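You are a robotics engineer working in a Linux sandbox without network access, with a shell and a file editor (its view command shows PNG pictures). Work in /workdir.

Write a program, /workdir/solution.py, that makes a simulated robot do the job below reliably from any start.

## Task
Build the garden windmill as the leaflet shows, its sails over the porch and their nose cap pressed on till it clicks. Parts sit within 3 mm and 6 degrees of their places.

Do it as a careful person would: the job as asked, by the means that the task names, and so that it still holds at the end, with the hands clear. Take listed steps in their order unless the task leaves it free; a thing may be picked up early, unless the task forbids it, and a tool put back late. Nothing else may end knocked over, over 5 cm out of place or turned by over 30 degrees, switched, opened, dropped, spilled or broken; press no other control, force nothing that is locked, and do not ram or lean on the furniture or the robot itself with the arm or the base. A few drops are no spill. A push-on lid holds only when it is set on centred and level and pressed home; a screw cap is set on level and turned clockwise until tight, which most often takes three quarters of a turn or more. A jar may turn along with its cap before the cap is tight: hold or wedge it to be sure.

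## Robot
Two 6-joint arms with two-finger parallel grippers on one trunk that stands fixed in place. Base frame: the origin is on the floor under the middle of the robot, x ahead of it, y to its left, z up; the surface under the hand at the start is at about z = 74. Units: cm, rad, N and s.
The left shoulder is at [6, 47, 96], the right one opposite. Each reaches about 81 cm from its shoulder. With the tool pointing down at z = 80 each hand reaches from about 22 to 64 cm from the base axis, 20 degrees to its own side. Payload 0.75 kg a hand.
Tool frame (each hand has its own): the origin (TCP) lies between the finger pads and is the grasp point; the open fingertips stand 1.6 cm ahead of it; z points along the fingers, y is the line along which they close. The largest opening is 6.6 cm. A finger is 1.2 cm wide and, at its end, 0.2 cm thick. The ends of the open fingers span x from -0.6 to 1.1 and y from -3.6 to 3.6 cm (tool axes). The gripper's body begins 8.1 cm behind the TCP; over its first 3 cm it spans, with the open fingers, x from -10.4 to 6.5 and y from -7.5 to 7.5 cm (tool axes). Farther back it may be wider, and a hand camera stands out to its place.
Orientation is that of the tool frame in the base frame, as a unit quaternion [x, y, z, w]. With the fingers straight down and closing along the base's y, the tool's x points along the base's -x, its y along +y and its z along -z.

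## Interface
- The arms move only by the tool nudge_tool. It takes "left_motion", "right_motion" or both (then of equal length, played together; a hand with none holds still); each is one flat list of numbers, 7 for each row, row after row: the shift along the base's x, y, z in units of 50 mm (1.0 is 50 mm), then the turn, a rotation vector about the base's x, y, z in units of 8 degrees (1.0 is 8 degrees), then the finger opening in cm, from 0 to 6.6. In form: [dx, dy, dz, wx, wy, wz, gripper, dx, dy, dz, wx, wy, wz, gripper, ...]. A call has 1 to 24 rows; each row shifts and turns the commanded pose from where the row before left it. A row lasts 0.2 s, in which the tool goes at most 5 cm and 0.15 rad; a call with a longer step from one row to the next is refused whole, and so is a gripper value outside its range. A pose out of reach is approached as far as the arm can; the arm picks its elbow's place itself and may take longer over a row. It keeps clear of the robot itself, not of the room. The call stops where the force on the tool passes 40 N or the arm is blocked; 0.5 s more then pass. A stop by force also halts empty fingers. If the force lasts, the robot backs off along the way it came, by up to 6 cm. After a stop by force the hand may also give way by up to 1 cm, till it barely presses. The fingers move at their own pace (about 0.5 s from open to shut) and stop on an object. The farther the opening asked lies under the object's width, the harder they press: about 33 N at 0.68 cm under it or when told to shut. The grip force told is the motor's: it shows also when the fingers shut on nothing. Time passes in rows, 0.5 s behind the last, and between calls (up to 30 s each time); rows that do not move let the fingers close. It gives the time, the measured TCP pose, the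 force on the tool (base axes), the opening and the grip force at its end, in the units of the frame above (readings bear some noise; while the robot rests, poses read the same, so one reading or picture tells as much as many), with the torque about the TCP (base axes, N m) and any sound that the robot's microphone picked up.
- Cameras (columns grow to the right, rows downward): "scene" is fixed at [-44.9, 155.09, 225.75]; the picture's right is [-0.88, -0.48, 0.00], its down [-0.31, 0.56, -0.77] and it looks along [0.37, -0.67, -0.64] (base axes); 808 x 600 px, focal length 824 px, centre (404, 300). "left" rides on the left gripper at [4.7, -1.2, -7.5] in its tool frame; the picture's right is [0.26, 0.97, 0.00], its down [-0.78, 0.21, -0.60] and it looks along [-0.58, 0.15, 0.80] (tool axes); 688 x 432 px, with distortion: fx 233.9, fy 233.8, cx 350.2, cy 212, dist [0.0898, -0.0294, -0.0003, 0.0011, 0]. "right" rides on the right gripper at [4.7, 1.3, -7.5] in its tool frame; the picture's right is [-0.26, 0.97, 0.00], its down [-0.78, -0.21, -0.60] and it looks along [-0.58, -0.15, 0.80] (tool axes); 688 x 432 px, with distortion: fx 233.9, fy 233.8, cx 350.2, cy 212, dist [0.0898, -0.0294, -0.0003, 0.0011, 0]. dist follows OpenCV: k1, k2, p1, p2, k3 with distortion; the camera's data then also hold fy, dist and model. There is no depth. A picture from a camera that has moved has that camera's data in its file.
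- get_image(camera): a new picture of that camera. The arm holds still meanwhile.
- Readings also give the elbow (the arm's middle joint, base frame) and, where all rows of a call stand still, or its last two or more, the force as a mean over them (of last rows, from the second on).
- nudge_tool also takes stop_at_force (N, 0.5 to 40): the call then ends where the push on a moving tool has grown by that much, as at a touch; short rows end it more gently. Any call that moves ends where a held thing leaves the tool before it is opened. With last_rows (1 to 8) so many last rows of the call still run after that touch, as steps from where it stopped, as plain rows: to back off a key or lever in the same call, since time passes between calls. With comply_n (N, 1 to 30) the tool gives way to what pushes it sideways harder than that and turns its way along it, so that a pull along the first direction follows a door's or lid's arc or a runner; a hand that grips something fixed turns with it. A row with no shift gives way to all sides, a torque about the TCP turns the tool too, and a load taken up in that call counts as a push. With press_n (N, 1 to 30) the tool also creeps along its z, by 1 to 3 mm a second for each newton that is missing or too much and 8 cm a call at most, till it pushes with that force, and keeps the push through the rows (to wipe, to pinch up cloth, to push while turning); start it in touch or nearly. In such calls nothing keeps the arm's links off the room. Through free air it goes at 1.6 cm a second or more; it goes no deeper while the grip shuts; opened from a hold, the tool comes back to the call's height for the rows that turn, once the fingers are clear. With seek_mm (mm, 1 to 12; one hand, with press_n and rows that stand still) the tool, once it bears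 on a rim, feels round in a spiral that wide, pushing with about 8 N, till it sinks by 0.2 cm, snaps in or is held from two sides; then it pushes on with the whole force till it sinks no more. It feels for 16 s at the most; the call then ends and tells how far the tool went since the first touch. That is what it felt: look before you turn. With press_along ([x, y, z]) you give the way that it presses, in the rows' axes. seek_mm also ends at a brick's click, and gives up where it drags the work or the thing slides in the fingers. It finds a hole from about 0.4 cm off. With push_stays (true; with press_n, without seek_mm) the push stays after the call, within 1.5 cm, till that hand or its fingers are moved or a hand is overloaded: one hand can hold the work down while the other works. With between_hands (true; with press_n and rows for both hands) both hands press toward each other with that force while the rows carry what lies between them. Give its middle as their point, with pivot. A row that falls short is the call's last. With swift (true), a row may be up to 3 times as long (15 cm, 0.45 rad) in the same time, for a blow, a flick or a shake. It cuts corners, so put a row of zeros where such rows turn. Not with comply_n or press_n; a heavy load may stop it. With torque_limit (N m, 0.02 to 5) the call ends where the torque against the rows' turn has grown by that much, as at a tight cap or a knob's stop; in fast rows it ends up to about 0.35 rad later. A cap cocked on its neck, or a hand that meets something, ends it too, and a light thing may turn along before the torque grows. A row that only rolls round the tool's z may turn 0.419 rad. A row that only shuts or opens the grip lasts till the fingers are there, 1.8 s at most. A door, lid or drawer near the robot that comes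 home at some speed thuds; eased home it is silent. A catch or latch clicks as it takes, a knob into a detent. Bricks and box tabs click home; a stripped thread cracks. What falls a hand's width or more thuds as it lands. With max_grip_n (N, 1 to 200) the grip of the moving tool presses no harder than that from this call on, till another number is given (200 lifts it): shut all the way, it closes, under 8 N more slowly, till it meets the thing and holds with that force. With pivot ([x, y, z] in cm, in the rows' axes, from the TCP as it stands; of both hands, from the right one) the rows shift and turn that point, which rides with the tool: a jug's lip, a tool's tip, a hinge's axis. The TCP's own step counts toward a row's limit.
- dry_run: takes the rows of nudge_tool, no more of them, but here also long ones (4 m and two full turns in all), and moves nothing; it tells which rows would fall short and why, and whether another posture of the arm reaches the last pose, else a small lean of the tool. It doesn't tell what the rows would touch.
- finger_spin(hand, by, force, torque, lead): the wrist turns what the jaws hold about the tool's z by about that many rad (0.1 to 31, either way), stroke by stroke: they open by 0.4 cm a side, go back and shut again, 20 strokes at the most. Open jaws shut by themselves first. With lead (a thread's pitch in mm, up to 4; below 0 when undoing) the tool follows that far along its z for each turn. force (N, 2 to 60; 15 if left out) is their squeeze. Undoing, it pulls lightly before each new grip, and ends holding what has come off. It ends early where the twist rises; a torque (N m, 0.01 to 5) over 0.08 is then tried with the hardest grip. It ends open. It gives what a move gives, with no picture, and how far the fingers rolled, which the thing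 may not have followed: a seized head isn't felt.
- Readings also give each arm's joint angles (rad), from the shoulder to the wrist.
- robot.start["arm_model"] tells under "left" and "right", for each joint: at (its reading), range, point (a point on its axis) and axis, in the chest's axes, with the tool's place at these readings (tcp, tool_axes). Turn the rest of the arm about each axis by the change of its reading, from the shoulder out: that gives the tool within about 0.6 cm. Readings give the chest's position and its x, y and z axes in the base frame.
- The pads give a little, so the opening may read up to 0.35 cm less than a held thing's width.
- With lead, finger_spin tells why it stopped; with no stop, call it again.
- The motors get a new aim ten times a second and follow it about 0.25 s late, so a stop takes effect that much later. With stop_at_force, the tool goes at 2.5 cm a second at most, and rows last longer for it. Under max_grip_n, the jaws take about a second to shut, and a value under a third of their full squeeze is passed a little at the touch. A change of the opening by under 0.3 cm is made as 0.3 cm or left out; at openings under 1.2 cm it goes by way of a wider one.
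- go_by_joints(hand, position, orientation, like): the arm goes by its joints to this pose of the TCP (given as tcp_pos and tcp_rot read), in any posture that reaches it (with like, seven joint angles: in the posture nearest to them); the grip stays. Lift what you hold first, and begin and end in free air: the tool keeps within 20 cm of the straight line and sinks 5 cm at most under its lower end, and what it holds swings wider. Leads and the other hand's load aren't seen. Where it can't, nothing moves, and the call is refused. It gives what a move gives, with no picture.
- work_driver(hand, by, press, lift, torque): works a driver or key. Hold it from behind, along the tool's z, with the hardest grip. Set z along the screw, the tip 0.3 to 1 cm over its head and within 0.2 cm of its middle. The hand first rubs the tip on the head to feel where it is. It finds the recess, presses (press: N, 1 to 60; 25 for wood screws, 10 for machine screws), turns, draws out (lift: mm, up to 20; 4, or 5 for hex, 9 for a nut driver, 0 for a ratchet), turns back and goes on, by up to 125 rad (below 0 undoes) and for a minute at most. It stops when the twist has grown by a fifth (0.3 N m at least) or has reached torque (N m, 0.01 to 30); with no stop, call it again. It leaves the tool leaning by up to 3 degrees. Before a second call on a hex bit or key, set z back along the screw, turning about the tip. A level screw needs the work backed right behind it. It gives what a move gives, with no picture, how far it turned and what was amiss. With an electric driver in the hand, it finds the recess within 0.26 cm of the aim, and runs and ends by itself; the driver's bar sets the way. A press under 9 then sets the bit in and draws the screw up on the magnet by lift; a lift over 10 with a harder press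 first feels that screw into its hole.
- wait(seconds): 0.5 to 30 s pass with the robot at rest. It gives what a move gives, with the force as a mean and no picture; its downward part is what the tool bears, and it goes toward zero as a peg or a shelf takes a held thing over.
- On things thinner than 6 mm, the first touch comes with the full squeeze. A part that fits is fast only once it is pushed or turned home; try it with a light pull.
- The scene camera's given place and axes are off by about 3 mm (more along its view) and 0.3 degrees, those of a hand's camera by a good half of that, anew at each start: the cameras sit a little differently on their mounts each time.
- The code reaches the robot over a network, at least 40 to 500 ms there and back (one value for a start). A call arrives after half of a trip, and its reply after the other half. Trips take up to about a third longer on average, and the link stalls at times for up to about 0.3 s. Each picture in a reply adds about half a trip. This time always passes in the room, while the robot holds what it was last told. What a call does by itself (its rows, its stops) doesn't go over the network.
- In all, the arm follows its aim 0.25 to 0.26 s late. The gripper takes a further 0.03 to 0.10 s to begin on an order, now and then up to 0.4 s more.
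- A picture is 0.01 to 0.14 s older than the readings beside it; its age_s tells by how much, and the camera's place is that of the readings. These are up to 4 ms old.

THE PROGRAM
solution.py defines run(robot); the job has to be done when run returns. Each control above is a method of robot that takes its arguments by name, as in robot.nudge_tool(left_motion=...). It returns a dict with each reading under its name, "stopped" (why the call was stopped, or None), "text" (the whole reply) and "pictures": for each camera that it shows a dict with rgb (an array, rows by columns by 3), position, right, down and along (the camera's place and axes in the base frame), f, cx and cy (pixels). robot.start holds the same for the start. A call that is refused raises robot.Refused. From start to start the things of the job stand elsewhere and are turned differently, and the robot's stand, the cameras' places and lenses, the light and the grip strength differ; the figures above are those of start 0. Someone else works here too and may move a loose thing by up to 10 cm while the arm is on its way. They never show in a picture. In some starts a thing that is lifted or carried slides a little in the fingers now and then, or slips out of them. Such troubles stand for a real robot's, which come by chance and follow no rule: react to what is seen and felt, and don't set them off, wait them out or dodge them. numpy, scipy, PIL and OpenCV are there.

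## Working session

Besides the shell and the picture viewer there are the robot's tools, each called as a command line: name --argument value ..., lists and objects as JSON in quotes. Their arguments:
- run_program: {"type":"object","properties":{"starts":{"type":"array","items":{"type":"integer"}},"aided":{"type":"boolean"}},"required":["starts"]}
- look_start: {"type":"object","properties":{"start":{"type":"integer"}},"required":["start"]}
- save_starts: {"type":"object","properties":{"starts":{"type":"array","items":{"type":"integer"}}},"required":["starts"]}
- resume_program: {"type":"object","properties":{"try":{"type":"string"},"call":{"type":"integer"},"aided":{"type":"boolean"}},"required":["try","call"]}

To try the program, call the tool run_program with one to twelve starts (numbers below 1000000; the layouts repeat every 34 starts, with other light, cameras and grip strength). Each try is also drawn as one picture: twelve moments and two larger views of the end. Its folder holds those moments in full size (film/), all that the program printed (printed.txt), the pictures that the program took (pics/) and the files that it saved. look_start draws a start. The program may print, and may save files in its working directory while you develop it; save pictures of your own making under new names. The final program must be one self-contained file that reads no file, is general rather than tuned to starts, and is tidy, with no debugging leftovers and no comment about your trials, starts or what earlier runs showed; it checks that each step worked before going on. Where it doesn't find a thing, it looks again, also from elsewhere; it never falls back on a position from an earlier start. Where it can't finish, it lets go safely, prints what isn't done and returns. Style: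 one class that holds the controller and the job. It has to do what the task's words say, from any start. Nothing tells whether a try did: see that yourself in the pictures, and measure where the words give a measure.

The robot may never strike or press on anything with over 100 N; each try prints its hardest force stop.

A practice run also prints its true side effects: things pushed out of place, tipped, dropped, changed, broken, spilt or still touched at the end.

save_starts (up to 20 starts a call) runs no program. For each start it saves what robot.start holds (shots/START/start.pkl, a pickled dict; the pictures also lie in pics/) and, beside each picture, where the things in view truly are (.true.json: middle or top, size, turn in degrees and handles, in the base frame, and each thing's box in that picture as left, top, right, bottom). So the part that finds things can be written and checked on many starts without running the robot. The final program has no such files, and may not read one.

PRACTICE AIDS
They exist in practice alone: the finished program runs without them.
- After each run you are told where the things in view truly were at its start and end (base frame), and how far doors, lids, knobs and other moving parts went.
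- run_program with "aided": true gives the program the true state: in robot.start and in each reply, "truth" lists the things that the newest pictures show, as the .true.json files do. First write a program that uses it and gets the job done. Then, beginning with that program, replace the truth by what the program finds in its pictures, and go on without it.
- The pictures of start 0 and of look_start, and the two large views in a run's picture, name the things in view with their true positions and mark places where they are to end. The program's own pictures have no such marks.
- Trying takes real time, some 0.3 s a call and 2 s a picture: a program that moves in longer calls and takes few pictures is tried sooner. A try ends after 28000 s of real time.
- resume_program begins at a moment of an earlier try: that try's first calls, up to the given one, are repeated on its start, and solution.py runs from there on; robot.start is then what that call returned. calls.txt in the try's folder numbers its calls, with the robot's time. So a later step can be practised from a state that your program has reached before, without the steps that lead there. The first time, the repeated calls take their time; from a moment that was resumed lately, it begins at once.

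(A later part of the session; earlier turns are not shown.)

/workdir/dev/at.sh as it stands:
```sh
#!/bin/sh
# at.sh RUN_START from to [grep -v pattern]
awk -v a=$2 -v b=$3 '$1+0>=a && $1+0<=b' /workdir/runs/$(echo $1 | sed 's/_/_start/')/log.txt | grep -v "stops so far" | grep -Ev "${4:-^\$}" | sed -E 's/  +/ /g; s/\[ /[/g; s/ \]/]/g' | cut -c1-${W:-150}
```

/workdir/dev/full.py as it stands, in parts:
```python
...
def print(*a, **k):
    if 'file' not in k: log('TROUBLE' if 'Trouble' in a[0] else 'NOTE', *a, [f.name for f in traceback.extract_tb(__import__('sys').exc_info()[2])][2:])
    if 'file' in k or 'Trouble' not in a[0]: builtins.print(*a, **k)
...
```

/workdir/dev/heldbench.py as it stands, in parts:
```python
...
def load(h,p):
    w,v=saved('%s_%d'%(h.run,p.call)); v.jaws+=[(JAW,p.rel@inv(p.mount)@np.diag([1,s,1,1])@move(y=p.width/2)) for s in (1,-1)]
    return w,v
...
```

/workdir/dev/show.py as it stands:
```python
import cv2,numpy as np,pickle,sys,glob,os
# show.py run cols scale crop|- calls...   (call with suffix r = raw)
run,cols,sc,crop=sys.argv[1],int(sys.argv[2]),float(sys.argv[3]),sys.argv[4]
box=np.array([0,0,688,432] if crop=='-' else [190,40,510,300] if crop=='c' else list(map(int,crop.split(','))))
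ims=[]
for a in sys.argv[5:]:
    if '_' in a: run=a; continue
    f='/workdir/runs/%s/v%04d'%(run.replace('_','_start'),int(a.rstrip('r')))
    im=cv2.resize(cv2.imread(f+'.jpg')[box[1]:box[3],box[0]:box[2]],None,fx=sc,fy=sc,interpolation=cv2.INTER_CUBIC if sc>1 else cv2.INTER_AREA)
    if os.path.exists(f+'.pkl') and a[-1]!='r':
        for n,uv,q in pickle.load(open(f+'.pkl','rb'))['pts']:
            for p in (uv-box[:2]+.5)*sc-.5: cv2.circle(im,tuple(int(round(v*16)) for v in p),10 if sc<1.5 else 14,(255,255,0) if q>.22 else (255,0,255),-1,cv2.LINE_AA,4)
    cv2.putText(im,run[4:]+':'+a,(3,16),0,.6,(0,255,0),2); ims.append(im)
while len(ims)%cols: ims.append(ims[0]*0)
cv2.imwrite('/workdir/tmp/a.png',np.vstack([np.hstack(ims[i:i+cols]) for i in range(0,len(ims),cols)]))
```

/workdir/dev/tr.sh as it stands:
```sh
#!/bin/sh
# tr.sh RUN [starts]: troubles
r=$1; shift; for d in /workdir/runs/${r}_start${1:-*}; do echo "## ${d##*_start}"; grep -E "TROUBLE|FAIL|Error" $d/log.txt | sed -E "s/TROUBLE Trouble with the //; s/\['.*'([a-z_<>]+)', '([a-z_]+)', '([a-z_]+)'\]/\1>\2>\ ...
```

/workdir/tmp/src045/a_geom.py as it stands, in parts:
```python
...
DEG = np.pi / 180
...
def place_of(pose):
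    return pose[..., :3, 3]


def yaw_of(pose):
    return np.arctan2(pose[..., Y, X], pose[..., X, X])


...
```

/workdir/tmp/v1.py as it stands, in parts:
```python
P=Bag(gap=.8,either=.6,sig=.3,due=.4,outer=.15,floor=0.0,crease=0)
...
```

run_program --starts '[94,95,96,97,99,100,103,104,105,116,120,127]'

```text
start 94: the program ran to its end; ended at 1301 s after 1070 calls; force stops 0; side effects: none; picture: runs/045_start94/film.png
truly, at the start (base frame, cm): windmill foot middle [55.1, 1.9, 77.6], turned -81.0 degrees; porch middle [38.5, -1.2, 75.9], turned -132.0 degrees; stage deck middle [57.5, 24.0, 75.6], turned 8.0 degrees; white railing middle [29.5, 17.9, 76.6], turned -65.0 degrees; white railing middle [32.4, 11.5, 76.6], turned -65.0 degrees; white railing middle [32.6, 19.3, 76.6], turned -65.0 degrees; white railing middle [35.5, 13.0, 76.6], turned -65.0 degrees; white railing middle [35.7, 20.7, 76.6], turned -65.0 degrees; white railing middle [38.6, 14.4, 76.6], turned -65.0 degrees; white railing middle [38.7, 22.1, 76.6], turned -65.0 degrees; white railing middle [41.7, 15.8, 76.6], turned -65.0 degrees; large thatched storey middle [55.8, 50.4, 76.9], turned -42.0 degrees; medium thatched storey middle [39.8, 35.7, 76.8], turned -71.0 degrees; small thatched storey middle [35.4, 51.0, 76.7], turned -146.0 degrees; green cap floor middle [40.1, -17.8, 75.3], turned 92.0 degrees; windshaft middle [42.5, -29.2, 80.0], turned -63.0 degrees
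truly, at the end (base frame, cm): windmill foot middle [39.4, -0.7, 77.6], turned 20.0 degrees; stage deck middle [39.4, -0.7, 81.4], turned -68.0 degrees; white railing middle [36.4, -7.8, 82.2], turned 157.0 degrees; white railing middle [32.3, -3.7, 82.2], turned -68.0 degrees; white railing middle [32.4, 2.3, 82.2], turned 67.0 degrees; white railing middle [36.6, 6.4, 82.2], turned -158.0 degrees; white railing middle [42.5, 6.4, 82.2], turned -23.0 degrees; white railing middle [46.5, 2.2, 82.2], turned 112.0 degrees; white railing middle [46.5, -3.8, 82.2], turned -113.0 degrees; large thatched storey middle [39.5, -0.7, 84.5], turned -68.0 degrees; medium thatched storey middle [39.5, -0.8, 88.8], turned 111.0 degrees; small thatched storey middle [39.5, -0.8, 92.9], turned 21.0 degrees; green cap floor middle [39.5, -0.7, 95.5], turned 20.0 degrees; cap roof middle [39.5, -0.8, 98.0], turned 20.0 degrees; cream sail pair middle [41.3, -5.7, 96.8], turned -160.0 degrees; red sail pair middle [41.8, -6.8, 96.8], turned -38.0 degrees
The windmill is built and its nose cap has clicked.

start 95: the program ran to its end; ended at 1386 s after 1097 calls; force stops 0; side effects: none; picture: runs/045_start95/film.png
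truly, at the start (base frame, cm): windmill foot middle [55.1, -3.9, 77.6], turned 118.0 degrees; porch middle [41.7, -5.3, 75.9], turned 34.0 degrees; stage deck middle [57.3, 19.8, 75.6], turned -93.0 degrees; white railing middle [29.4, 19.0, 76.6], turned -77.0 degrees; white railing middle [31.0, 12.2, 76.6], turned -77.0 degrees; white railing middle [32.7, 19.8, 76.6], turned -77.0 degrees; white railing middle [34.3, 13.0, 76.6], turned -77.0 degrees; white railing middle [36.0, 20.6, 76.6], turned -77.0 degrees; white railing middle [37.6, 13.8, 76.6], turned -77.0 degrees; white railing middle [39.3, 21.4, 76.6], turned -77.0 degrees; white railing middle [40.9, 14.6, 76.6], turned -77.0 degrees; large thatched storey middle [68.5, 38.6, 76.9], turned 133.0 degrees; medium thatched storey middle [49.9, 41.9, 76.8], turned -29.0 degrees; small thatched storey middle [33.0, 34.6, 76.7], turned 26.0 degrees; green cap floor middle [35.5, -19.5, 75.3], turned -24.0 degrees; windshaft middle [40.7, -42.5, 80.0], turned -88.0 degrees
truly, at the end (base frame, cm): windmill foot middle [36.3, -0.6, 77.6], turned 5.0 degrees; stage deck middle [36.3, -0.6, 81.4], turned -174.0 degrees; white railing middle [31.5, -6.5, 82.2], turned 141.0 degrees; white railing middle [28.6, -1.5, 82.2], turned -84.0 degrees; white railing middle [30.3, 4.3, 82.2], turned 51.0 degrees; white railing middle [35.4, 7.1, 82.2], turned -174.0 degrees; white railing middle [41.1, 5.4, 82.2], turned -39.0 degrees; white railing middle [44.0, 0.2, 82.2], turned 97.0 degrees; white railing middle [42.3, -5.4, 82.2], turned 51.0 degrees; white railing middle [37.1, -8.1, 82.2], turned -174.0 degrees; large thatched storey middle [36.3, -0.6, 84.5], turned -174.0 degrees; medium thatched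 storey middle [36.4, -0.6, 88.8], turned 6.0 degrees; small thatched storey middle [36.4, -0.6, 92.9], turned -174.0 degrees; green cap floor middle [36.4, -0.5, 95.5], turned 4.0 degrees; cap roof middle [36.3, -0.6, 98.0], turned 4.0 degrees; cream sail pair middle [36.8, -5.8, 96.8], turned 4.0 degrees
The windmill is built and its nose cap has clicked.

start 96: the program ran to its end; ended at 1326 s after 951 calls; force stops 0; side effects: none; picture: runs/045_start96/film.png
truly, at the start (base frame, cm): windmill foot middle [36.1, -10.9, 77.6], turned 1.0 degrees; porch middle [41.2, 0.7, 75.9], turned -57.0 degrees; stage deck middle [52.7, 9.7, 75.6], turned -88.0 degrees; white railing middle [26.5, 17.4, 76.6], turned -88.0 degrees; white railing middle [26.7, 10.4, 76.6], turned -88.0 degrees; white railing middle [29.9, 17.5, 76.6], turned -88.0 degrees; white railing middle [30.1, 10.5, 76.6], turned -88.0 degrees; white railing middle [33.3, 17.6, 76.6], turned -88.0 degrees; white railing middle [33.5, 10.6, 76.6], turned -88.0 degrees; white railing middle [36.7, 17.7, 76.6], turned -88.0 degrees; white railing middle [36.9, 10.7, 76.6], turned -88.0 degrees; large thatched storey middle [58.7, 26.8, 76.9], turned -157.0 degrees; medium thatched storey middle [42.7, 31.0, 76.8], turned -57.0 degrees; small thatched storey middle [29.7, 28.4, 76.7], turned -113.0 degrees; green cap floor middle [33.5, -24.2, 75.3], turned -88.0 degrees; windshaft middle [34.6, -45.7, 80.0], turned -107.0 degrees
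truly, at the end (base frame, cm): windmill foot middle [33.6, -4.2, 77.6], turned -1.0 degrees; porch middle [33.6, -9.9, 77.3], turned -1.0 degrees; stage deck middle [33.6, -4.2, 81.4], turned 179.0 degrees; white railing middle [33.5, -11.8, 82.2], turned 179.0 degrees; white railing middle [39.0, -9.7, 82.2], turned -136.0 degrees; white railing middle [41.3, -4.2, 82.2], turned 89.0 degrees; white railing middle [39.1, 1.2, 82.2], turned -46.0 degrees; white railing middle [33.7, 3.5, 82.2], turned 179.0 degrees; white railing middle [28.3, 1.4, 82.2], turned 45.0 degrees; white railing middle [25.9, -4.0, 82.2], turned 89.0 degrees; white railing middle [28.1, -9.5, 82.2], turned 135.0 degrees; large thatched storey middle [33.7, -4.2, 84.5], turned 89.0 degrees; medium thatched storey middle [33.7, -4.2, 88.8], turned 0.0 degrees; small thatched storey middle [33.7, -4.2, 92.9], turned -1.0 degrees; green cap floor middle [33.8, -4.1, 95.5], turned -2.0 degrees; cap roof middle [33.7, -4.2, 98.0], turned -3.0 degrees
The windmill is built and its nose cap has clicked.

start 97: the program ran to its end; ended at 1504 s after 1180 calls; force stops 0; side effects: none; picture: runs/045_start97/film.png
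truly, at the start (base frame, cm): windmill foot middle [54.4, -13.9, 77.6], turned -162.0 degrees; porch middle [31.1, -9.4, 75.9], turned 159.0 degrees; stage deck middle [60.1, 8.2, 75.6], turned -166.0 degrees; white railing middle [36.6, 11.6, 76.6], turned -101.0 degrees; white railing middle [35.2, 4.8, 76.6], turned -101.0 degrees; white railing middle [39.9, 11.0, 76.6], turned -101.0 degrees; white railing middle [38.6, 4.1, 76.6], turned -101.0 degrees; white railing middle [43.3, 10.3, 76.6], turned -101.0 degrees; white railing middle [41.9, 3.5, 76.6], turned -101.0 degrees; white railing middle [46.6, 9.7, 76.6], turned -101.0 degrees; white railing middle [45.2, 2.8, 76.6], turned -101.0 degrees; large thatched storey middle [68.3, 26.8, 76.9], turned 78.0 degrees; medium thatched storey middle [55.8, 25.7, 76.8], turned -158.0 degrees; small thatched storey middle [33.4, 25.7, 76.7], turned -104.0 degrees; green cap floor middle [38.2, -18.0, 75.3], turned -86.0 degrees; windshaft middle [37.9, -55.6, 80.0], turned -121.0 degrees
truly, at the end (base frame, cm): windmill foot middle [36.5, -12.5, 77.6], turned -81.0 degrees; stage deck middle [36.5, -12.5, 81.4], turned -171.0 degrees; white railing middle [28.9, -13.6, 82.2], turned -81.0 degrees; white railing middle [31.9, -18.7, 82.2], turned -36.0 degrees; white railing middle [42.8, -17.0, 82.2], turned -126.0 degrees; white railing middle [44.1, -11.3, 82.2], turned -81.0 degrees; white railing middle [41.1, -6.3, 82.2], turned 144.0 degrees; white railing middle [35.4, -4.9, 82.2], turned 9.0 degrees; white railing middle [30.3, -8.0, 82.2], turned -126.0 degrees; large thatched storey middle [36.6, -12.5, 84.5], turned 9.0 degrees; medium thatched storey middle [36.5, -12.5, 88.8], turned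 -171.0 degrees; small thatched storey middle [36.5, -12.5, 92.9], turned 99.0 degrees; green cap floor middle [36.6, -12.5, 95.5], turned -80.0 degrees; windshaft middle [34.1, -12.9, 96.8], turned -80.0 degrees; cap roof middle [36.6, -12.4, 98.0], turned -80.0 degrees; cream sail pair middle [31.4, -13.4, 96.8], turned -80.0 degrees
The windmill is built and its nose cap has clicked.

start 99: the program ran to its end; ended at 1421 s after 1239 calls; force stops 0; side effects: none; picture: runs/045_start99/film.png
truly, at the start (base frame, cm): windmill foot middle [52.1, -9.1, 77.6], turned -179.0 degrees; porch middle [38.9, -1.3, 75.9], turned -177.0 degrees; stage deck middle [58.2, 16.0, 75.6], turned 109.0 degrees; white railing middle [32.3, 20.0, 76.6], turned -80.0 degrees; white railing middle [33.6, 13.1, 76.6], turned -80.0 degrees; white railing middle [35.7, 20.6, 76.6], turned -80.0 degrees; white railing middle [36.9, 13.7, 76.6], turned -80.0 degrees; white railing middle [39.0, 21.2, 76.6], turned -80.0 degrees; white railing middle [40.2, 14.4, 76.6], turned -80.0 degrees; white railing middle [42.3, 21.8, 76.6], turned -80.0 degrees; white railing middle [43.6, 15.0, 76.6], turned -80.0 degrees; large thatched storey middle [61.3, 36.6, 76.9], turned -25.0 degrees; medium thatched storey middle [44.6, 39.9, 76.8], turned -39.0 degrees; small thatched storey middle [31.7, 36.6, 76.7], turned 41.0 degrees; green cap floor middle [31.0, -20.3, 75.3], turned -111.0 degrees; windshaft middle [34.3, -40.9, 80.0], turned -74.0 degrees
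truly, at the end (base frame, cm): windmill foot middle [36.4, -0.8, 77.6], turned 0.0 degrees; stage deck middle [36.4, -0.8, 81.4], turned 89.0 degrees; white railing middle [30.8, -6.1, 82.2], turned 134.0 degrees; white railing middle [28.7, -0.7, 82.2], turned -91.0 degrees; white railing middle [31.0, 4.7, 82.2], turned 44.0 degrees; white railing middle [36.5, 6.9, 82.2], turned 179.0 degrees; white railing middle [41.9, 4.5, 82.2], turned 135.0 degrees; white railing middle [44.1, -0.9, 82.2], turned 89.0 degrees; white railing middle [41.7, -6.4, 82.2], turned -135.0 degrees; white railing middle [36.2, -8.5, 82.2], turned -1.0 degrees; large thatched storey middle [36.4, -0.8, 84.5], turned -91.0 degrees; medium thatched storey middle [36.4, -0.8, 88.8], turned 90.0 degrees; small thatched storey middle [36.4, -0.8, 92.9], turned -180.0 degrees; green cap floor middle [36.4, -0.7, 95.5], turned 0.0 degrees; cap roof middle [36.5, -0.8, 98.0], turned 0.0 degrees; cream sail pair middle [36.5, -6.0, 96.8], turned -180.0 degrees
The windmill is built and its nose cap has clicked.

start 100: the program ran to its end; ended at 1592 s after 1232 calls; force stops 0; side effects: none; picture: runs/045_start100/film.png
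truly, at the start (base frame, cm): windmill foot middle [50.9, 4.9, 77.6], turned 106.0 degrees; porch middle [36.0, -1.6, 75.9], turned -109.0 degrees; stage deck middle [50.1, 23.4, 75.6], turned -82.0 degrees; white railing middle [23.8, 24.8, 76.6], turned -82.0 degrees; white railing middle [24.8, 17.8, 76.6], turned -82.0 degrees; white railing middle [27.2, 25.2, 76.6], turned -82.0 degrees; white railing middle [28.2, 18.3, 76.6], turned -82.0 degrees; white railing middle [30.5, 25.7, 76.6], turned -82.0 degrees; white railing middle [31.5, 18.8, 76.6], turned -82.0 degrees; white railing middle [33.9, 26.2, 76.6], turned -82.0 degrees; white railing middle [34.9, 19.3, 76.6], turned -82.0 degrees; large thatched storey middle [48.4, 44.7, 76.9], turned 17.0 degrees; medium thatched storey middle [32.1, 49.2, 76.8], turned 2.0 degrees; small thatched storey middle [27.8, 34.3, 76.7], turned -90.0 degrees; green cap floor middle [35.7, -11.4, 75.3], turned -164.0 degrees; windshaft middle [43.2, -41.1, 80.0], turned -106.0 degrees
truly, at the end (base frame, cm): windmill foot middle [33.2, 4.8, 77.6], turned 20.0 degrees; stage deck middle [33.2, 4.8, 81.4], turned -69.0 degrees; white railing middle [40.2, 1.7, 82.2], turned 66.0 degrees; white railing middle [40.3, 7.6, 82.2], turned 111.0 degrees; white railing middle [36.2, 11.9, 82.2], turned -24.0 degrees; white railing middle [30.3, 12.0, 82.2], turned 22.0 degrees; white railing middle [26.1, 7.9, 82.2], turned -114.0 degrees; white railing middle [26.0, 2.0, 82.2], turned -69.0 degrees; white railing middle [30.1, -2.3, 82.2], turned 156.0 degrees; large thatched storey middle [33.2, 4.8, 84.5], turned -159.0 degrees; medium thatched storey middle [33.2, 4.8, 88.8], turned -159.0 degrees; small thatched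 storey middle [33.2, 4.8, 92.9], turned 111.0 degrees; green cap floor middle [33.2, 4.9, 95.5], turned 20.0 degrees; cap roof middle [33.3, 4.8, 98.0], turned 19.0 degrees; cream sail pair middle [35.0, -0.1, 96.8], turned -160.0 degrees; red sail pair middle [35.4, -1.2, 96.8], turned 96.0 degrees
The windmill is built and its nose cap has clicked.

start 103: the program ran to its end; ended at 1818 s after 1200 calls; force stops 0; side effects: none; picture: runs/045_start103/film.png
truly, at the start (base frame, cm): windmill foot middle [55.8, 0.1, 77.6], turned 19.0 degrees; porch middle [30.0, 15.6, 75.9], turned -60.0 degrees; stage deck middle [51.9, 18.2, 75.6], turned -78.0 degrees; white railing middle [27.3, 7.6, 76.6], turned -74.0 degrees; white railing middle [29.2, 0.9, 76.6], turned -74.0 degrees; white railing middle [30.5, 8.5, 76.6], turned -74.0 degrees; white railing middle [32.5, 1.8, 76.6], turned -74.0 degrees; white railing middle [33.8, 9.5, 76.6], turned -74.0 degrees; white railing middle [35.7, 2.7, 76.6], turned -74.0 degrees; white railing middle [37.1, 10.4, 76.6], turned -74.0 degrees; white railing middle [39.0, 3.7, 76.6], turned -74.0 degrees; large thatched storey middle [65.1, 34.3, 76.9], turned -14.0 degrees; medium thatched storey middle [36.1, 39.5, 76.8], turned -1.0 degrees; small thatched storey middle [24.9, 34.8, 76.7], turned 41.0 degrees; green cap floor middle [37.3, -17.3, 75.3], turned 94.0 degrees; windshaft middle [46.5, -43.4, 80.0], turned -86.0 degrees
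truly, at the end (base frame, cm): windmill foot middle [42.6, -13.0, 77.6], turned -120.0 degrees; porch middle [37.6, -10.1, 77.3], turned -120.0 degrees; stage deck middle [42.6, -13.0, 81.4], turned -30.0 degrees; white railing middle [35.9, -9.0, 82.2], turned 60.0 degrees; white railing middle [35.1, -14.9, 82.2], turned 105.0 degrees; white railing middle [38.7, -19.6, 82.2], turned -30.0 degrees; white railing middle [44.5, -20.4, 82.2], turned 15.0 degrees; white railing middle [49.3, -16.8, 82.2], turned -120.0 degrees; white railing middle [50.0, -10.9, 82.2], turned -75.0 degrees; white railing middle [46.5, -6.3, 82.2], turned 150.0 degrees; white railing middle [40.6, -5.5, 82.2], turned -166.0 degrees; large thatched storey middle [42.6, -12.9, 84.5], turned -30.0 degrees; medium thatched storey middle [42.6, -12.9, 88.8], turned -120.0 degrees; small thatched storey middle [42.6, -13.0, 92.9], turned 150.0 degrees; green cap floor middle [42.7, -13.1, 95.5], turned -120.0 degrees; cap roof middle [42.7, -13.0, 98.0], turned -121.0 degrees
The windmill is built and its nose cap has clicked.

start 104: the program ran to its end; ended at 1543 s after 1139 calls; force stops 0; side effects: none; picture: runs/045_start104/film.png
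truly, at the start (base frame, cm): windmill foot middle [53.0, 3.9, 77.6], turned -81.0 degrees; porch middle [40.9, -3.8, 75.9], turned 76.0 degrees; stage deck middle [51.9, 24.1, 75.6], turned -89.0 degrees; white railing middle [24.6, 16.9, 76.6], turned -66.0 degrees; white railing middle [27.4, 10.5, 76.6], turned -66.0 degrees; white railing middle [27.7, 18.3, 76.6], turned -66.0 degrees; white railing middle [30.5, 11.9, 76.6], turned -66.0 degrees; white railing middle [30.8, 19.7, 76.6], turned -66.0 degrees; white railing middle [33.6, 13.3, 76.6], turned -66.0 degrees; white railing middle [33.9, 21.0, 76.6], turned -66.0 degrees; white railing middle [36.7, 14.7, 76.6], turned -66.0 degrees; large thatched storey middle [55.6, 42.6, 76.9], turned 83.0 degrees; medium thatched storey middle [35.0, 46.6, 76.8], turned 22.0 degrees; small thatched storey middle [24.9, 40.5, 76.7], turned 53.0 degrees; green cap floor middle [33.1, -6.9, 75.3], turned -77.0 degrees; windshaft middle [48.6, -36.7, 80.0], turned -74.0 degrees
truly, at the end (base frame, cm): windmill foot middle [36.0, -4.7, 77.6], turned 19.0 degrees; stage deck middle [36.0, -4.7, 81.4], turned -72.0 degrees; white railing middle [38.3, -12.0, 82.2], turned -162.0 degrees; white railing middle [42.9, -8.2, 82.2], turned -117.0 degrees; white railing middle [43.4, -2.4, 82.2], turned 108.0 degrees; white railing middle [39.6, 2.1, 82.2], turned 153.0 degrees; white railing middle [33.7, 2.6, 82.2], turned -163.0 degrees; white railing middle [29.2, -1.1, 82.2], turned 63.0 degrees; white railing middle [28.7, -7.1, 82.2], turned -72.0 degrees; white railing middle [32.5, -11.5, 82.2], turned 153.0 degrees; large thatched storey middle [36.0, -4.7, 84.5], turned -72.0 degrees; medium thatched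 storey middle [36.0, -4.6, 88.8], turned -162.0 degrees; small thatched storey middle [36.1, -4.6, 92.9], turned 108.0 degrees; green cap floor middle [36.1, -4.6, 95.5], turned 18.0 degrees; cap roof middle [36.1, -4.6, 98.0], turned 17.0 degrees; cream sail pair middle [37.8, -9.5, 96.8], turned 18.0 degrees
The windmill is built and its nose cap has clicked.

start 105: the program ran to its end; ended at 1772 s after 1279 calls; force stops 0; side effects: none; picture: runs/045_start105/film.png
truly, at the start (base frame, cm): windmill foot middle [55.2, -17.2, 77.6], turned 68.0 degrees; porch middle [41.5, -9.3, 75.9], turned -25.0 degrees; stage deck middle [64.4, 8.1, 75.6], turned -2.0 degrees; white railing middle [41.5, 7.7, 76.6], turned -97.0 degrees; white railing middle [40.6, 0.7, 76.6], turned -97.0 degrees; white railing middle [44.9, 7.2, 76.6], turned -97.0 degrees; white railing middle [44.0, 0.3, 76.6], turned -97.0 degrees; white railing middle [48.2, 6.8, 76.6], turned -97.0 degrees; white railing middle [47.4, -0.1, 76.6], turned -97.0 degrees; white railing middle [51.6, 6.4, 76.6], turned -97.0 degrees; white railing middle [50.7, -0.6, 76.6], turned -97.0 degrees; large thatched storey middle [72.3, 28.0, 76.9], turned -34.0 degrees; medium thatched storey middle [57.0, 29.5, 76.8], turned 125.0 degrees; small thatched storey middle [42.5, 25.1, 76.7], turned 41.0 degrees; green cap floor middle [34.3, -20.0, 75.3], turned -13.0 degrees; windshaft middle [33.2, -55.1, 80.0], turned -121.0 degrees
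truly, at the end (base frame, cm): windmill foot middle [36.2, -16.6, 77.6], turned -140.0 degrees; porch middle [32.5, -12.2, 77.3], turned -140.0 degrees; stage deck middle [36.1, -16.6, 81.4], turned -49.0 degrees; white railing middle [31.2, -10.7, 82.2], turned 40.0 degrees; white railing middle [28.5, -16.0, 82.2], turned 85.0 degrees; white railing middle [30.3, -21.6, 82.2], turned -50.0 degrees; white railing middle [41.2, -22.5, 82.2], turned -139.0 degrees; white railing middle [43.8, -17.2, 82.2], turned -94.0 degrees; white railing middle [42.0, -11.7, 82.2], turned -50.0 degrees; white railing middle [36.7, -9.0, 82.2], turned 176.0 degrees; large thatched storey middle [36.1, -16.6, 84.5], turned 40.0 degrees; medium thatched storey middle [36.1, -16.5, 88.8], turned 40.0 degrees; small thatched storey middle [36.2, -16.5, 92.9], turned -50.0 degrees; green cap floor middle [36.3, -16.6, 95.5], turned -141.0 degrees; cap roof middle [36.3, -16.5, 98.0], turned -141.0 degrees; cream sail pair middle [32.9, -12.5, 96.8], turned 39.0 degrees
The windmill is built and its nose cap has clicked.

start 116: the program ran to its end; ended at 1461 s after 1096 calls; force stops 1, the hardest at 40 N; side effects: none; picture: runs/045_start116/film.png
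truly, at the start (base frame, cm): windmill foot middle [52.0, -3.1, 77.6], turned -99.0 degrees; porch middle [51.0, 25.3, 75.9], turned -30.0 degrees; stage deck middle [64.7, 13.1, 75.6], turned -101.0 degrees; white railing middle [38.5, 20.9, 76.6], turned -106.0 degrees; white railing middle [36.6, 14.2, 76.6], turned -106.0 degrees; white railing middle [41.8, 20.0, 76.6], turned -106.0 degrees; white railing middle [39.8, 13.3, 76.6], turned -106.0 degrees; white railing middle [45.1, 19.0, 76.6], turned -106.0 degrees; white railing middle [43.1, 12.3, 76.6], turned -106.0 degrees; white railing middle [48.3, 18.0, 76.6], turned -106.0 degrees; white railing middle [46.4, 11.3, 76.6], turned -106.0 degrees; large thatched storey middle [74.9, 30.9, 76.9], turned -105.0 degrees; medium thatched storey middle [59.1, 32.9, 76.8], turned -72.0 degrees; small thatched storey middle [49.5, 42.2, 76.7], turned -96.0 degrees; green cap floor middle [34.7, -4.1, 75.3], turned -73.0 degrees; windshaft middle [34.8, -29.7, 80.0], turned -115.0 degrees
truly, at the end (base frame, cm): windmill foot middle [36.5, -3.6, 77.6], turned -2.0 degrees; stage deck middle [36.5, -3.6, 81.4], turned -93.0 degrees; white railing middle [30.8, -8.7, 82.2], turned 132.0 degrees; white railing middle [28.8, -3.1, 82.2], turned 87.0 degrees; white railing middle [31.3, 2.2, 82.2], turned -138.0 degrees; white railing middle [37.0, 4.1, 82.2], turned -3.0 degrees; white railing middle [42.2, 1.5, 82.2], turned -48.0 degrees; white railing middle [44.2, -3.9, 82.2], turned -93.0 degrees; white railing middle [41.6, -9.3, 82.2], turned -138.0 degrees; large thatched storey middle [36.5, -3.5, 84.5], turned -93.0 degrees; medium thatched storey middle [36.5, -3.5, 88.8], turned -92.0 degrees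; small thatched storey middle [36.5, -3.5, 92.9], turned -93.0 degrees; green cap floor middle [36.5, -3.5, 95.5], turned -3.0 degrees; cap roof middle [36.6, -3.5, 98.0], turned -3.0 degrees; cream sail pair middle [36.3, -8.8, 96.8], turned 178.0 degrees; red sail pair middle [36.3, -10.0, 96.8], turned 87.0 degrees
The windmill is built and its nose cap has clicked.

start 120: the program ran to its end; ended at 1524 s after 1111 calls; force stops 1, the hardest at 40 N; side effects: none; picture: runs/045_start120/film.png
truly, at the start (base frame, cm): windmill foot middle [50.2, -5.1, 77.6], turned -75.0 degrees; porch middle [36.6, -15.6, 75.9], turned -87.0 degrees; stage deck middle [55.2, 14.8, 75.6], turned -80.0 degrees; white railing middle [27.4, 15.4, 76.6], turned -93.0 degrees; white railing middle [27.0, 8.4, 76.6], turned -93.0 degrees; white railing middle [30.8, 15.2, 76.6], turned -93.0 degrees; white railing middle [30.4, 8.2, 76.6], turned -93.0 degrees; white railing middle [34.2, 15.0, 76.6], turned -93.0 degrees; white railing middle [33.8, 8.0, 76.6], turned -93.0 degrees; white railing middle [37.6, 14.8, 76.6], turned -93.0 degrees; white railing middle [37.2, 7.8, 76.6], turned -93.0 degrees; large thatched storey middle [59.6, 35.3, 76.9], turned 153.0 degrees; medium thatched storey middle [36.6, 31.6, 76.8], turned 106.0 degrees; small thatched storey middle [26.8, 28.0, 76.7], turned 95.0 degrees; green cap floor middle [36.4, -27.1, 75.3], turned 167.0 degrees; windshaft middle [52.9, -49.4, 80.0], turned -96.0 degrees
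truly, at the end (base frame, cm): windmill foot middle [36.5, -9.7, 77.6], turned -99.0 degrees; porch middle [30.9, -8.8, 77.3], turned -98.0 degrees; stage deck middle [36.6, -9.8, 81.4], turned 171.0 degrees; white railing middle [31.9, -3.6, 82.2], turned 36.0 degrees; white railing middle [37.7, -2.1, 82.2], turned 172.0 degrees; white railing middle [42.7, -5.2, 82.2], turned -54.0 degrees; white railing middle [44.1, -10.8, 82.2], turned -98.0 degrees; white railing middle [41.2, -15.9, 82.2], turned -144.0 degrees; white railing middle [30.3, -14.3, 82.2], turned -54.0 degrees; white railing middle [28.9, -8.7, 82.2], turned -98.0 degrees; large thatched storey middle [36.6, -9.8, 84.5], turned -8.0 degrees; medium thatched storey middle [36.6, -9.8, 88.8], turned -98.0 degrees; small thatched storey middle [36.6, -9.8, 92.9], turned 174.0 degrees; green cap floor middle [36.7, -9.8, 95.5], turned -95.0 degrees; cap roof middle [36.7, -9.8, 98.0], turned -94.0 degrees; cream sail pair middle [31.5, -9.3, 96.8], turned -94.0 degrees
The windmill is built and its nose cap has clicked.

start 127: the program ran to its end; ended at 1318 s after 1161 calls; force stops 0; side effects: none; picture: runs/045_start127/film.png
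truly, at the start (base frame, cm): windmill foot middle [43.3, -5.7, 77.6], turned -90.0 degrees; porch middle [60.4, -5.6, 75.9], turned 91.0 degrees; stage deck middle [53.7, 22.4, 75.6], turned -72.0 degrees; white railing middle [29.9, 16.4, 76.6], turned -87.0 degrees; white railing middle [30.2, 9.4, 76.6], turned -87.0 degrees; white railing middle [33.3, 16.6, 76.6], turned -87.0 degrees; white railing middle [33.6, 9.6, 76.6], turned -87.0 degrees; white railing middle [36.7, 16.7, 76.6], turned -87.0 degrees; white railing middle [37.0, 9.7, 76.6], turned -87.0 degrees; white railing middle [40.1, 16.9, 76.6], turned -87.0 degrees; white railing middle [40.4, 9.9, 76.6], turned -87.0 degrees; large thatched storey middle [56.6, 42.6, 76.9], turned 102.0 degrees; medium thatched storey middle [44.6, 40.5, 76.8], turned 3.0 degrees; small thatched storey middle [30.1, 28.9, 76.7], turned -141.0 degrees; green cap floor middle [59.6, -44.2, 75.3], turned 22.0 degrees; windshaft middle [50.3, -42.8, 80.0], turned -80.0 degrees
truly, at the end (base frame, cm): windmill foot middle [38.9, -6.5, 77.6], turned -1.0 degrees; stage deck middle [38.9, -6.5, 81.4], turned 179.0 degrees; white railing middle [33.4, -11.9, 82.2], turned 134.0 degrees; white railing middle [31.2, -6.4, 82.2], turned 89.0 degrees; white railing middle [33.5, -1.0, 82.2], turned 44.0 degrees; white railing middle [39.0, 1.2, 82.2], turned 179.0 degrees; white railing middle [44.4, -1.2, 82.2], turned 134.0 degrees; white railing middle [46.6, -6.6, 82.2], turned -91.0 degrees; white railing middle [44.3, -12.0, 82.2], turned 44.0 degrees; white railing middle [38.9, -14.2, 82.2], turned 179.0 degrees; large thatched storey middle [38.9, -6.5, 84.5], turned 89.0 degrees; medium thatched storey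 middle [38.9, -6.5, 88.8], turned -180.0 degrees; small thatched storey middle [38.9, -6.6, 92.9], turned -91.0 degrees; green cap floor middle [38.9, -6.5, 95.5], turned -2.0 degrees; windshaft middle [38.9, -9.0, 96.8], turned -2.0 degrees; cap roof middle [38.9, -6.5, 98.0], turned -2.0 degrees
The windmill is built and its nose cap has clicked.
```

```bash
cd /workdir; dev/tr.sh 045 | cut -c1-200; grep -H " lean " runs/045_*/log.txt | sed 's/runs.045_start//; s/.log.txt//' | cut -c1-100
```

```text
## 100
100 foot: the foot is not where it was. ['place_foot', 'slide_foot', 'reach_for']
256 deck: the move was cut short (stopped in row 5 (left hand): the held thing left the tool; the commanded pose is now the measured one). drive>drive>check_move
## 103
33 foot: the floor is not where it was. carry>take>reach_for
## 104
## 105
735 large: the large is not where it was. carry>take>reach_for
## 116
130 foot: the move was cut short (stopped in row 4 (right hand): the force on the tool passed its limit at 40 N (the readings are from after the stop); the commanded pose
## 120
140 foot: the move was cut short (stopped in row 4 (right hand): the force on the tool passed its limit at 40 N (the readings are from after the stop); the commanded pose
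629 small: the move was cut short (stopped in row 1 (left hand): the held thing left the tool; the commanded pose is now the measured one). drive>drive>check_move
## 127
## 94
## 95
803 cream: the cream is not where it was. carry>take>reach_for
## 96
## 97
59 foot: the move was cut short (stopped in row 6 (right hand): the held thing left the tool; the commanded pose is now the measured one). drive>drive>check_move
1035 nose: the nose is not where it was. carry>take>reach_for
## 99
100:1214 lean [-0.03  0.19 20.17] [ 0.26 -5.81 22.75] 2.48
100:1218 lean [ 0.01  0.06 20.19] [ 0.15 -6.07 22.85] 0.58
100:1222 lean [ 0.05  0.02 20.18] [ 0.08 -6.13 22.86] -0.35
103:1182 lean [ 0.06  0.11 20.19] [ 0.18 -5.71 22.74] 0.56
103:1186 lean [ 0.05  0.09 20.2 ] [ 0.18 -5.72 22.74] 0.31
103:1190 lean [ 0.06  0.07 20.2 ] [ 0.09 -5.76 22.74] -0.59
104:1121 lean [ 0.03  0.13 20.19] [ 0.22 -5.82 22.77] 1.26
104:1125 lean [ 0.04  0.1  20.2 ] [ 0.13 -5.85 22.76] 0.39
104:1129 lean [ 0.07  0.05 20.2 ] [ 0.07 -5.94 22.76] -0.54
105:1265 lean [-0.04  0.   20.2 ] [ 0.12 -5.77 22.74] 1.42
105:1269 lean [-0.04  0.02 20.19] [-0.02 -5.77 22.74] 0.26
116:1082 lean [-0.09  0.08 20.17] [ 0.09 -5.91 22.77] 0.87
116:1086 lean [-0.02  0.06 20.17] [-0.01 -5.96 22.76] -0.80
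120:1085 lean [ 0.1   0.16 20.2 ] [-0.22 -5.74 22.72] -1.42
120:1089 lean [ 0.07  0.13 20.2 ] [-0.13 -5.73 22.75] 0.78
120:1093 lean [ 0.06  0.12 20.21] [ 0.05 -5.74 22.75] 2.62
120:1097 lean [ 0.06  0.09 20.21] [ 0.06 -5.74 22.75] 2.94
127:1147 lean [ 0.07  0.02 20.22] [ 0.6  -5.92 22.82] 4.24
127:1151 lean [ 0.06 -0.01 20.23] [ 0.04 -5.95 22.82] -0.46
94:1056 lean [-0.05  0.06 20.2 ] [ 0.3  -5.92 22.78] 2.70
94:1060 lean [ 0.03  0.01 20.21] [ 0.03 -6.02 22.79] -0.44
95:1079 lean [ 0.06  0.21 20.17] [ 0.52 -5.8  22.79] 3.36
95:1083 lean [ 0.09  0.11 20.19] [ 0.18 -5.92 22.79] -0.20
95:1087 lean [ 0.07  0.07 20.18] [ 0.08 -5.98 22.79] -0.94
96:933 lean [ 0.05  0.17 20.19] [ 0.34 -5.83 22.78] 1.78
96:937 lean [ 0.05  0.12 20.19] [ 0.11 -5.93 22.8 ] -0.35
96:941 lean [ 0.04  0.06 20.19] [ 0.06 -5.98 22.81] -0.79
97:1152 lean [ 0.07  0.25 20.22] [-0.2  -5.45 22.78] -0.72
97:1156 lean [ 0.05  0.18 20.21] [ 0.05 -5.6  22.71] 1.46
97:1160 lean [ 0.05  0.13 20.22] [ 0.08 -5.66 22.72] 1.53
97:1164 lean [ 0.06  0.09 20.22] [ 0.05 -5.7  22.72] 1.04
99:1225 lean [ 0.01  0.11 20.21] [ 0.15 -5.91 22.79] 0.72
99:1229 lean [ 0.03  0.07 20.21] [ 0.09 -5.98 22.79] -0.04
```

```bash
cd /workdir && W=200 dev/at.sh 045_120 1066 1111; cat > tmp/q.py <<'E'
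exec(open('/workdir/dev/lib.py').read())
for f in sorted(glob.glob('/workdir/runs/045_start120/v1*.pkl'))[-26:]:
    d=pickle.load(open(f,'rb')); P=d['parts']; F=P['foot']
    print(f[-8:-4],d['hand'][0],'foot %.1f'%(yaw_of(F)/DEG),*['%s %.1f'%(n[:3],(yaw_of(inv(F)@P[n])/DEG+45)%90-45) for n in ('deck','large','medium','small','floor','roof')],*[place_of(inv(F)@P[n])[:2] for n in ('shaft','cream','red','nose')])
E
python tmp/q.py; cd dev; python show.py 045_120 2 0.95 - 1084 1085 1096 1097
```

```text
1066 lower [-0. 0.08 0.92 -0. 0. 0.] [0. 0. 0.]
1067 lower [-0.02 0.07 0.58 0. -0. 0.] [0. 0. 0.]
1068 lower [-0.11 0.05 0.1 -0. 0. 0.] [0. 0. 0.]
1069 look right red:24 roo:46 flo:19 dec:26 cre:40 sma:34 med:40 lar:60 rac:40 rai5:49 rai4:51 fin:41
1074 look right red:29 roo:76 sha:28 flo:12 dec:20 cre:49 sma:36 rac:35 med:47 lar:73 rai5:47 rai4:49 fin:40
1074 left finial True [-0.01 0.03 -0.03 0. -0. -0.]
1078 look right rac:41 roo:61 dec:24 cre:28 fin:41 rai7:47 rai6:60 rai2:49
1081 look right roo:55 dec:31 cre:33 fin:31 rai7:46 rai6:57 rac:35
1081 at grip [-0.07 0.08 0.1 -0. -0. -0.]
1084 look left red:30 dec:50 foo:28 roo:68 cre:49 lar:56 flo:76 med:39 sma:52 rac:35 rai7:52 rai8:63 rai1:45 rai6:53 rai2:38 rai4:37 rai5:42
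1085 look right roo:54 dec:29 cre:36 fin:34 rai7:45 rai6:56 rac:35
1085 lean [0.1 0.16 20.2] [-0.22 -5.74 22.72] -1.42
1088 look left red:32 dec:51 foo:35 roo:68 cre:51 lar:58 flo:76 med:41 sma:55 rac:33 rai7:53 rai8:59 rai1:46 rai6:54 rai2:43 rai4:37 rai5:44
1089 look right roo:54 dec:31 cre:39 fin:33 rai7:43 rai6:61 rac:41
1089 lean [0.07 0.13 20.2] [-0.13 -5.73 22.75] 0.78
1092 look left red:34 dec:52 foo:39 roo:70 cre:48 lar:58 flo:77 med:41 sma:59 rac:34 rai7:52 rai8:60 rai1:47 rai6:51 rai2:43 rai4:34 rai5:42
1093 look right roo:55 dec:28 cre:35 fin:34 rai7:46 rai6:60 rac:47
1093 lean [0.06 0.12 20.21] [0.05 -5.74 22.75] 2.62
1096 look left red:33 dec:51 foo:41 roo:70 cre:50 lar:57 flo:78 med:41 sma:58 rac:35 rai7:52 rai8:58 rai1:48 rai6:51 rai2:42 rai4:33 rai5:45
1097 look right roo:59 dec:35 cre:36 fin:37 rai7:46 rai6:66 rac:53
1097 lean [0.06 0.09 20.21] [0.06 -5.74 22.75] 2.94
1105 look left red:17 cre:61 dec:55 foo:43 rac:41 lar:49 med:57 roo:56 rai7:62 rai8:69 sma:62 nos:74 rai6:72 flo:75 rai1:36 rai2:33 rai4:48 rai5:56
1109 look right red:10 cre:43 foo:28 dec:44 lar:43 roo:34 med:50 sma:44 flo:50 rai1:43 rai8:54 por:58 rai2:32 nos:75 fin:45 rai6:26 rai3:31 rai7:42 rai4:25
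1109 unseen {'shaft', 'red'}
1111 NOTE The windmill is built and its nose cap has clicked. []
1111 ===== end cpu 210
1017 l foot -98.7 dec 0.1 lar -0.5 med -2.6 sma -2.8 flo -3.8 roo -3.7 [0.75 3.16] [ 0.2  -4.42] [ 0.09 -5.7 ] [ 0.1  -7.05]
1019 r foot -98.7 dec 0.1 lar -0.4 med -2.5 sma -2.8 flo -3.7 roo -3.5 [0.81 3.24] [ 0.24 -4.34] [ 0.12 -5.62] [ 0.23 -6.96]
1020 l foot -98.6 dec 0.0 lar -0.3 med -2.5 sma -2.8 flo -3.8 roo -3.6 [0.84 3.2 ] [ 0.3  -4.38] [ 0.19 -5.66] [ 0.22 -6.97]
1022 r foot -96.3 dec -0.0 lar -0.2 med -2.3 sma -2.3 flo -2.9 roo -2.6 [0.79 3.22] [ 0.31 -4.38] [ 0.2  -5.66] [ 0.04 -7.03]
1025 r foot -96.5 dec -0.1 lar -0.2 med -2.2 sma -2.2 flo -2.5 roo -2.2 [0.77 3.22] [ 0.3  -4.38] [ 0.19 -5.66] [ 0.05 -7.03]
1045 l foot -97.1 dec -1.2 lar -1.2 med -2.0 sma -1.6 flo -1.3 roo -1.1 [0.34 3.11] [ 0.03 -4.47] [-0.03 -5.68] [-0.04 -6.83]
1046 r foot -97.1 dec -1.2 lar -1.3 med -2.1 sma -1.8 flo -1.6 roo -1.6 [0.36 3.11] [ 0.03 -4.46] [-0.03 -5.68] [-0.04 -6.83]
1051 r foot -97.1 dec -1.2 lar -1.3 med -2.1 sma -1.8 flo -1.6 roo -1.6 [0.36 3.11] [ 0.03 -4.46] [-0.03 -5.68] [-0.04 -6.83]
1055 r foot -97.1 dec -1.2 lar -1.3 med -2.1 sma -1.8 flo -1.6 roo -1.6 [0.36 3.11] [ 0.03 -4.46] [-0.03 -5.68] [-0.04 -6.83]
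1058 r foot -97.1 dec -1.2 lar -1.3 med -2.1 sma -1.8 flo -1.6 roo -1.6 [0.36 3.11] [ 0.03 -4.46] [-0.03 -5.68] [-0.04 -6.83]
1061 r foot -97.1 dec -1.2 lar -1.2 med -2.1 sma -2.0 flo -1.6 roo -1.6 [0.36 3.11] [ 0.03 -4.46] [-0.02 -5.66] [-0.03 -6.82]
1065 r foot -97.1 dec -1.2 lar -1.2 med -2.1 sma -2.1 flo -1.7 roo -1.7 [0.37 3.11] [ 0.03 -4.46] [-0.02 -5.67] [-0.03 -6.82]
1069 r foot -97.1 dec -1.2 lar -1.2 med -2.1 sma -2.2 flo -1.7 roo -1.7 [0.37 3.11] [ 0.04 -4.46] [-0.01 -5.67] [-0.03 -6.82]
1074 r foot -97.2 dec -1.4 lar -1.4 med -2.4 sma -2.4 flo -1.7 roo -1.7 [0.34 3.11] [ 0.03 -4.48] [-0.02 -5.69] [-0.04 -6.88]
1078 r foot -97.1 dec -1.3 lar -1.4 med -2.4 sma -2.3 flo -1.6 roo -1.6 [0.34 3.11] [ 0.04 -4.48] [-0.01 -5.69] [-0.03 -6.88]
1081 r foot -97.2 dec -1.4 lar -1.4 med -2.4 sma -2.3 flo -1.6 roo -1.5 [0.34 3.11] [ 0.05 -4.49] [-0.01 -5.69] [-0.03 -6.88]
1084 l foot -97.7 dec -0.8 lar -0.8 med -1.5 sma -1.5 flo -1.6 roo -1.3 [0.3  3.09] [-0.08 -4.49] [-0.17 -5.74] [-0.18 -6.91]
1085 r foot -97.7 dec -0.8 lar -0.8 med -1.4 sma -1.4 flo -1.4 roo -0.8 [0.28 3.08] [-0.15 -4.52] [-0.22 -5.74] [-0.24 -6.92]
1088 l foot -98.1 dec -0.5 lar -0.3 med -0.4 sma 0.2 flo 0.7 roo 1.8 [0.14 3.06] [-0.04 -4.53] [-0.09 -5.74] [-0.07 -6.94]
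1089 r foot -98.1 dec -0.5 lar -0.3 med -0.4 sma 0.3 flo 0.8 roo 2.3 [0.12 3.06] [-0.09 -4.54] [-0.13 -5.73] [-0.11 -6.94]
1092 l foot -98.3 dec -0.2 lar 0.2 med 0.4 sma 1.6 flo 2.5 roo 3.9 [-0.03  3.07] [ 0.03 -4.52] [ 0.01 -5.72] [ 0.09 -6.93]
1093 r foot -98.3 dec -0.2 lar 0.2 med 0.4 sma 1.7 flo 2.6 roo 4.2 [-0.03  3.05] [ 0.08 -4.56] [ 0.05 -5.74] [ 0.14 -6.95]
1096 l foot -98.4 dec -0.1 lar 0.3 med 0.6 sma 2.0 flo 2.9 roo 4.3 [-0.06  3.04] [ 0.06 -4.55] [ 0.03 -5.73] [ 0.11 -6.96]
1097 r foot -98.4 dec -0.1 lar 0.3 med 0.6 sma 2.0 flo 2.9 roo 4.3 [-0.06  3.03] [ 0.1  -4.59] [ 0.06 -5.74] [ 0.15 -6.98]
1105 l foot -98.5 dec -0.1 lar 0.4 med 0.7 sma 2.2 flo 3.2 roo 4.4 [-0.09  3.08] [ 0.16 -4.58] [ 0.13 -5.75] [ 0.25 -6.86]
1109 r foot -98.6 dec -0.0 lar 0.4 med 0.9 sma 2.3 flo 3.5 roo 4.5 [-0.14  3.04] [ 0.27 -4.59] [ 0.25 -5.79] [ 0.45 -6.94]
```

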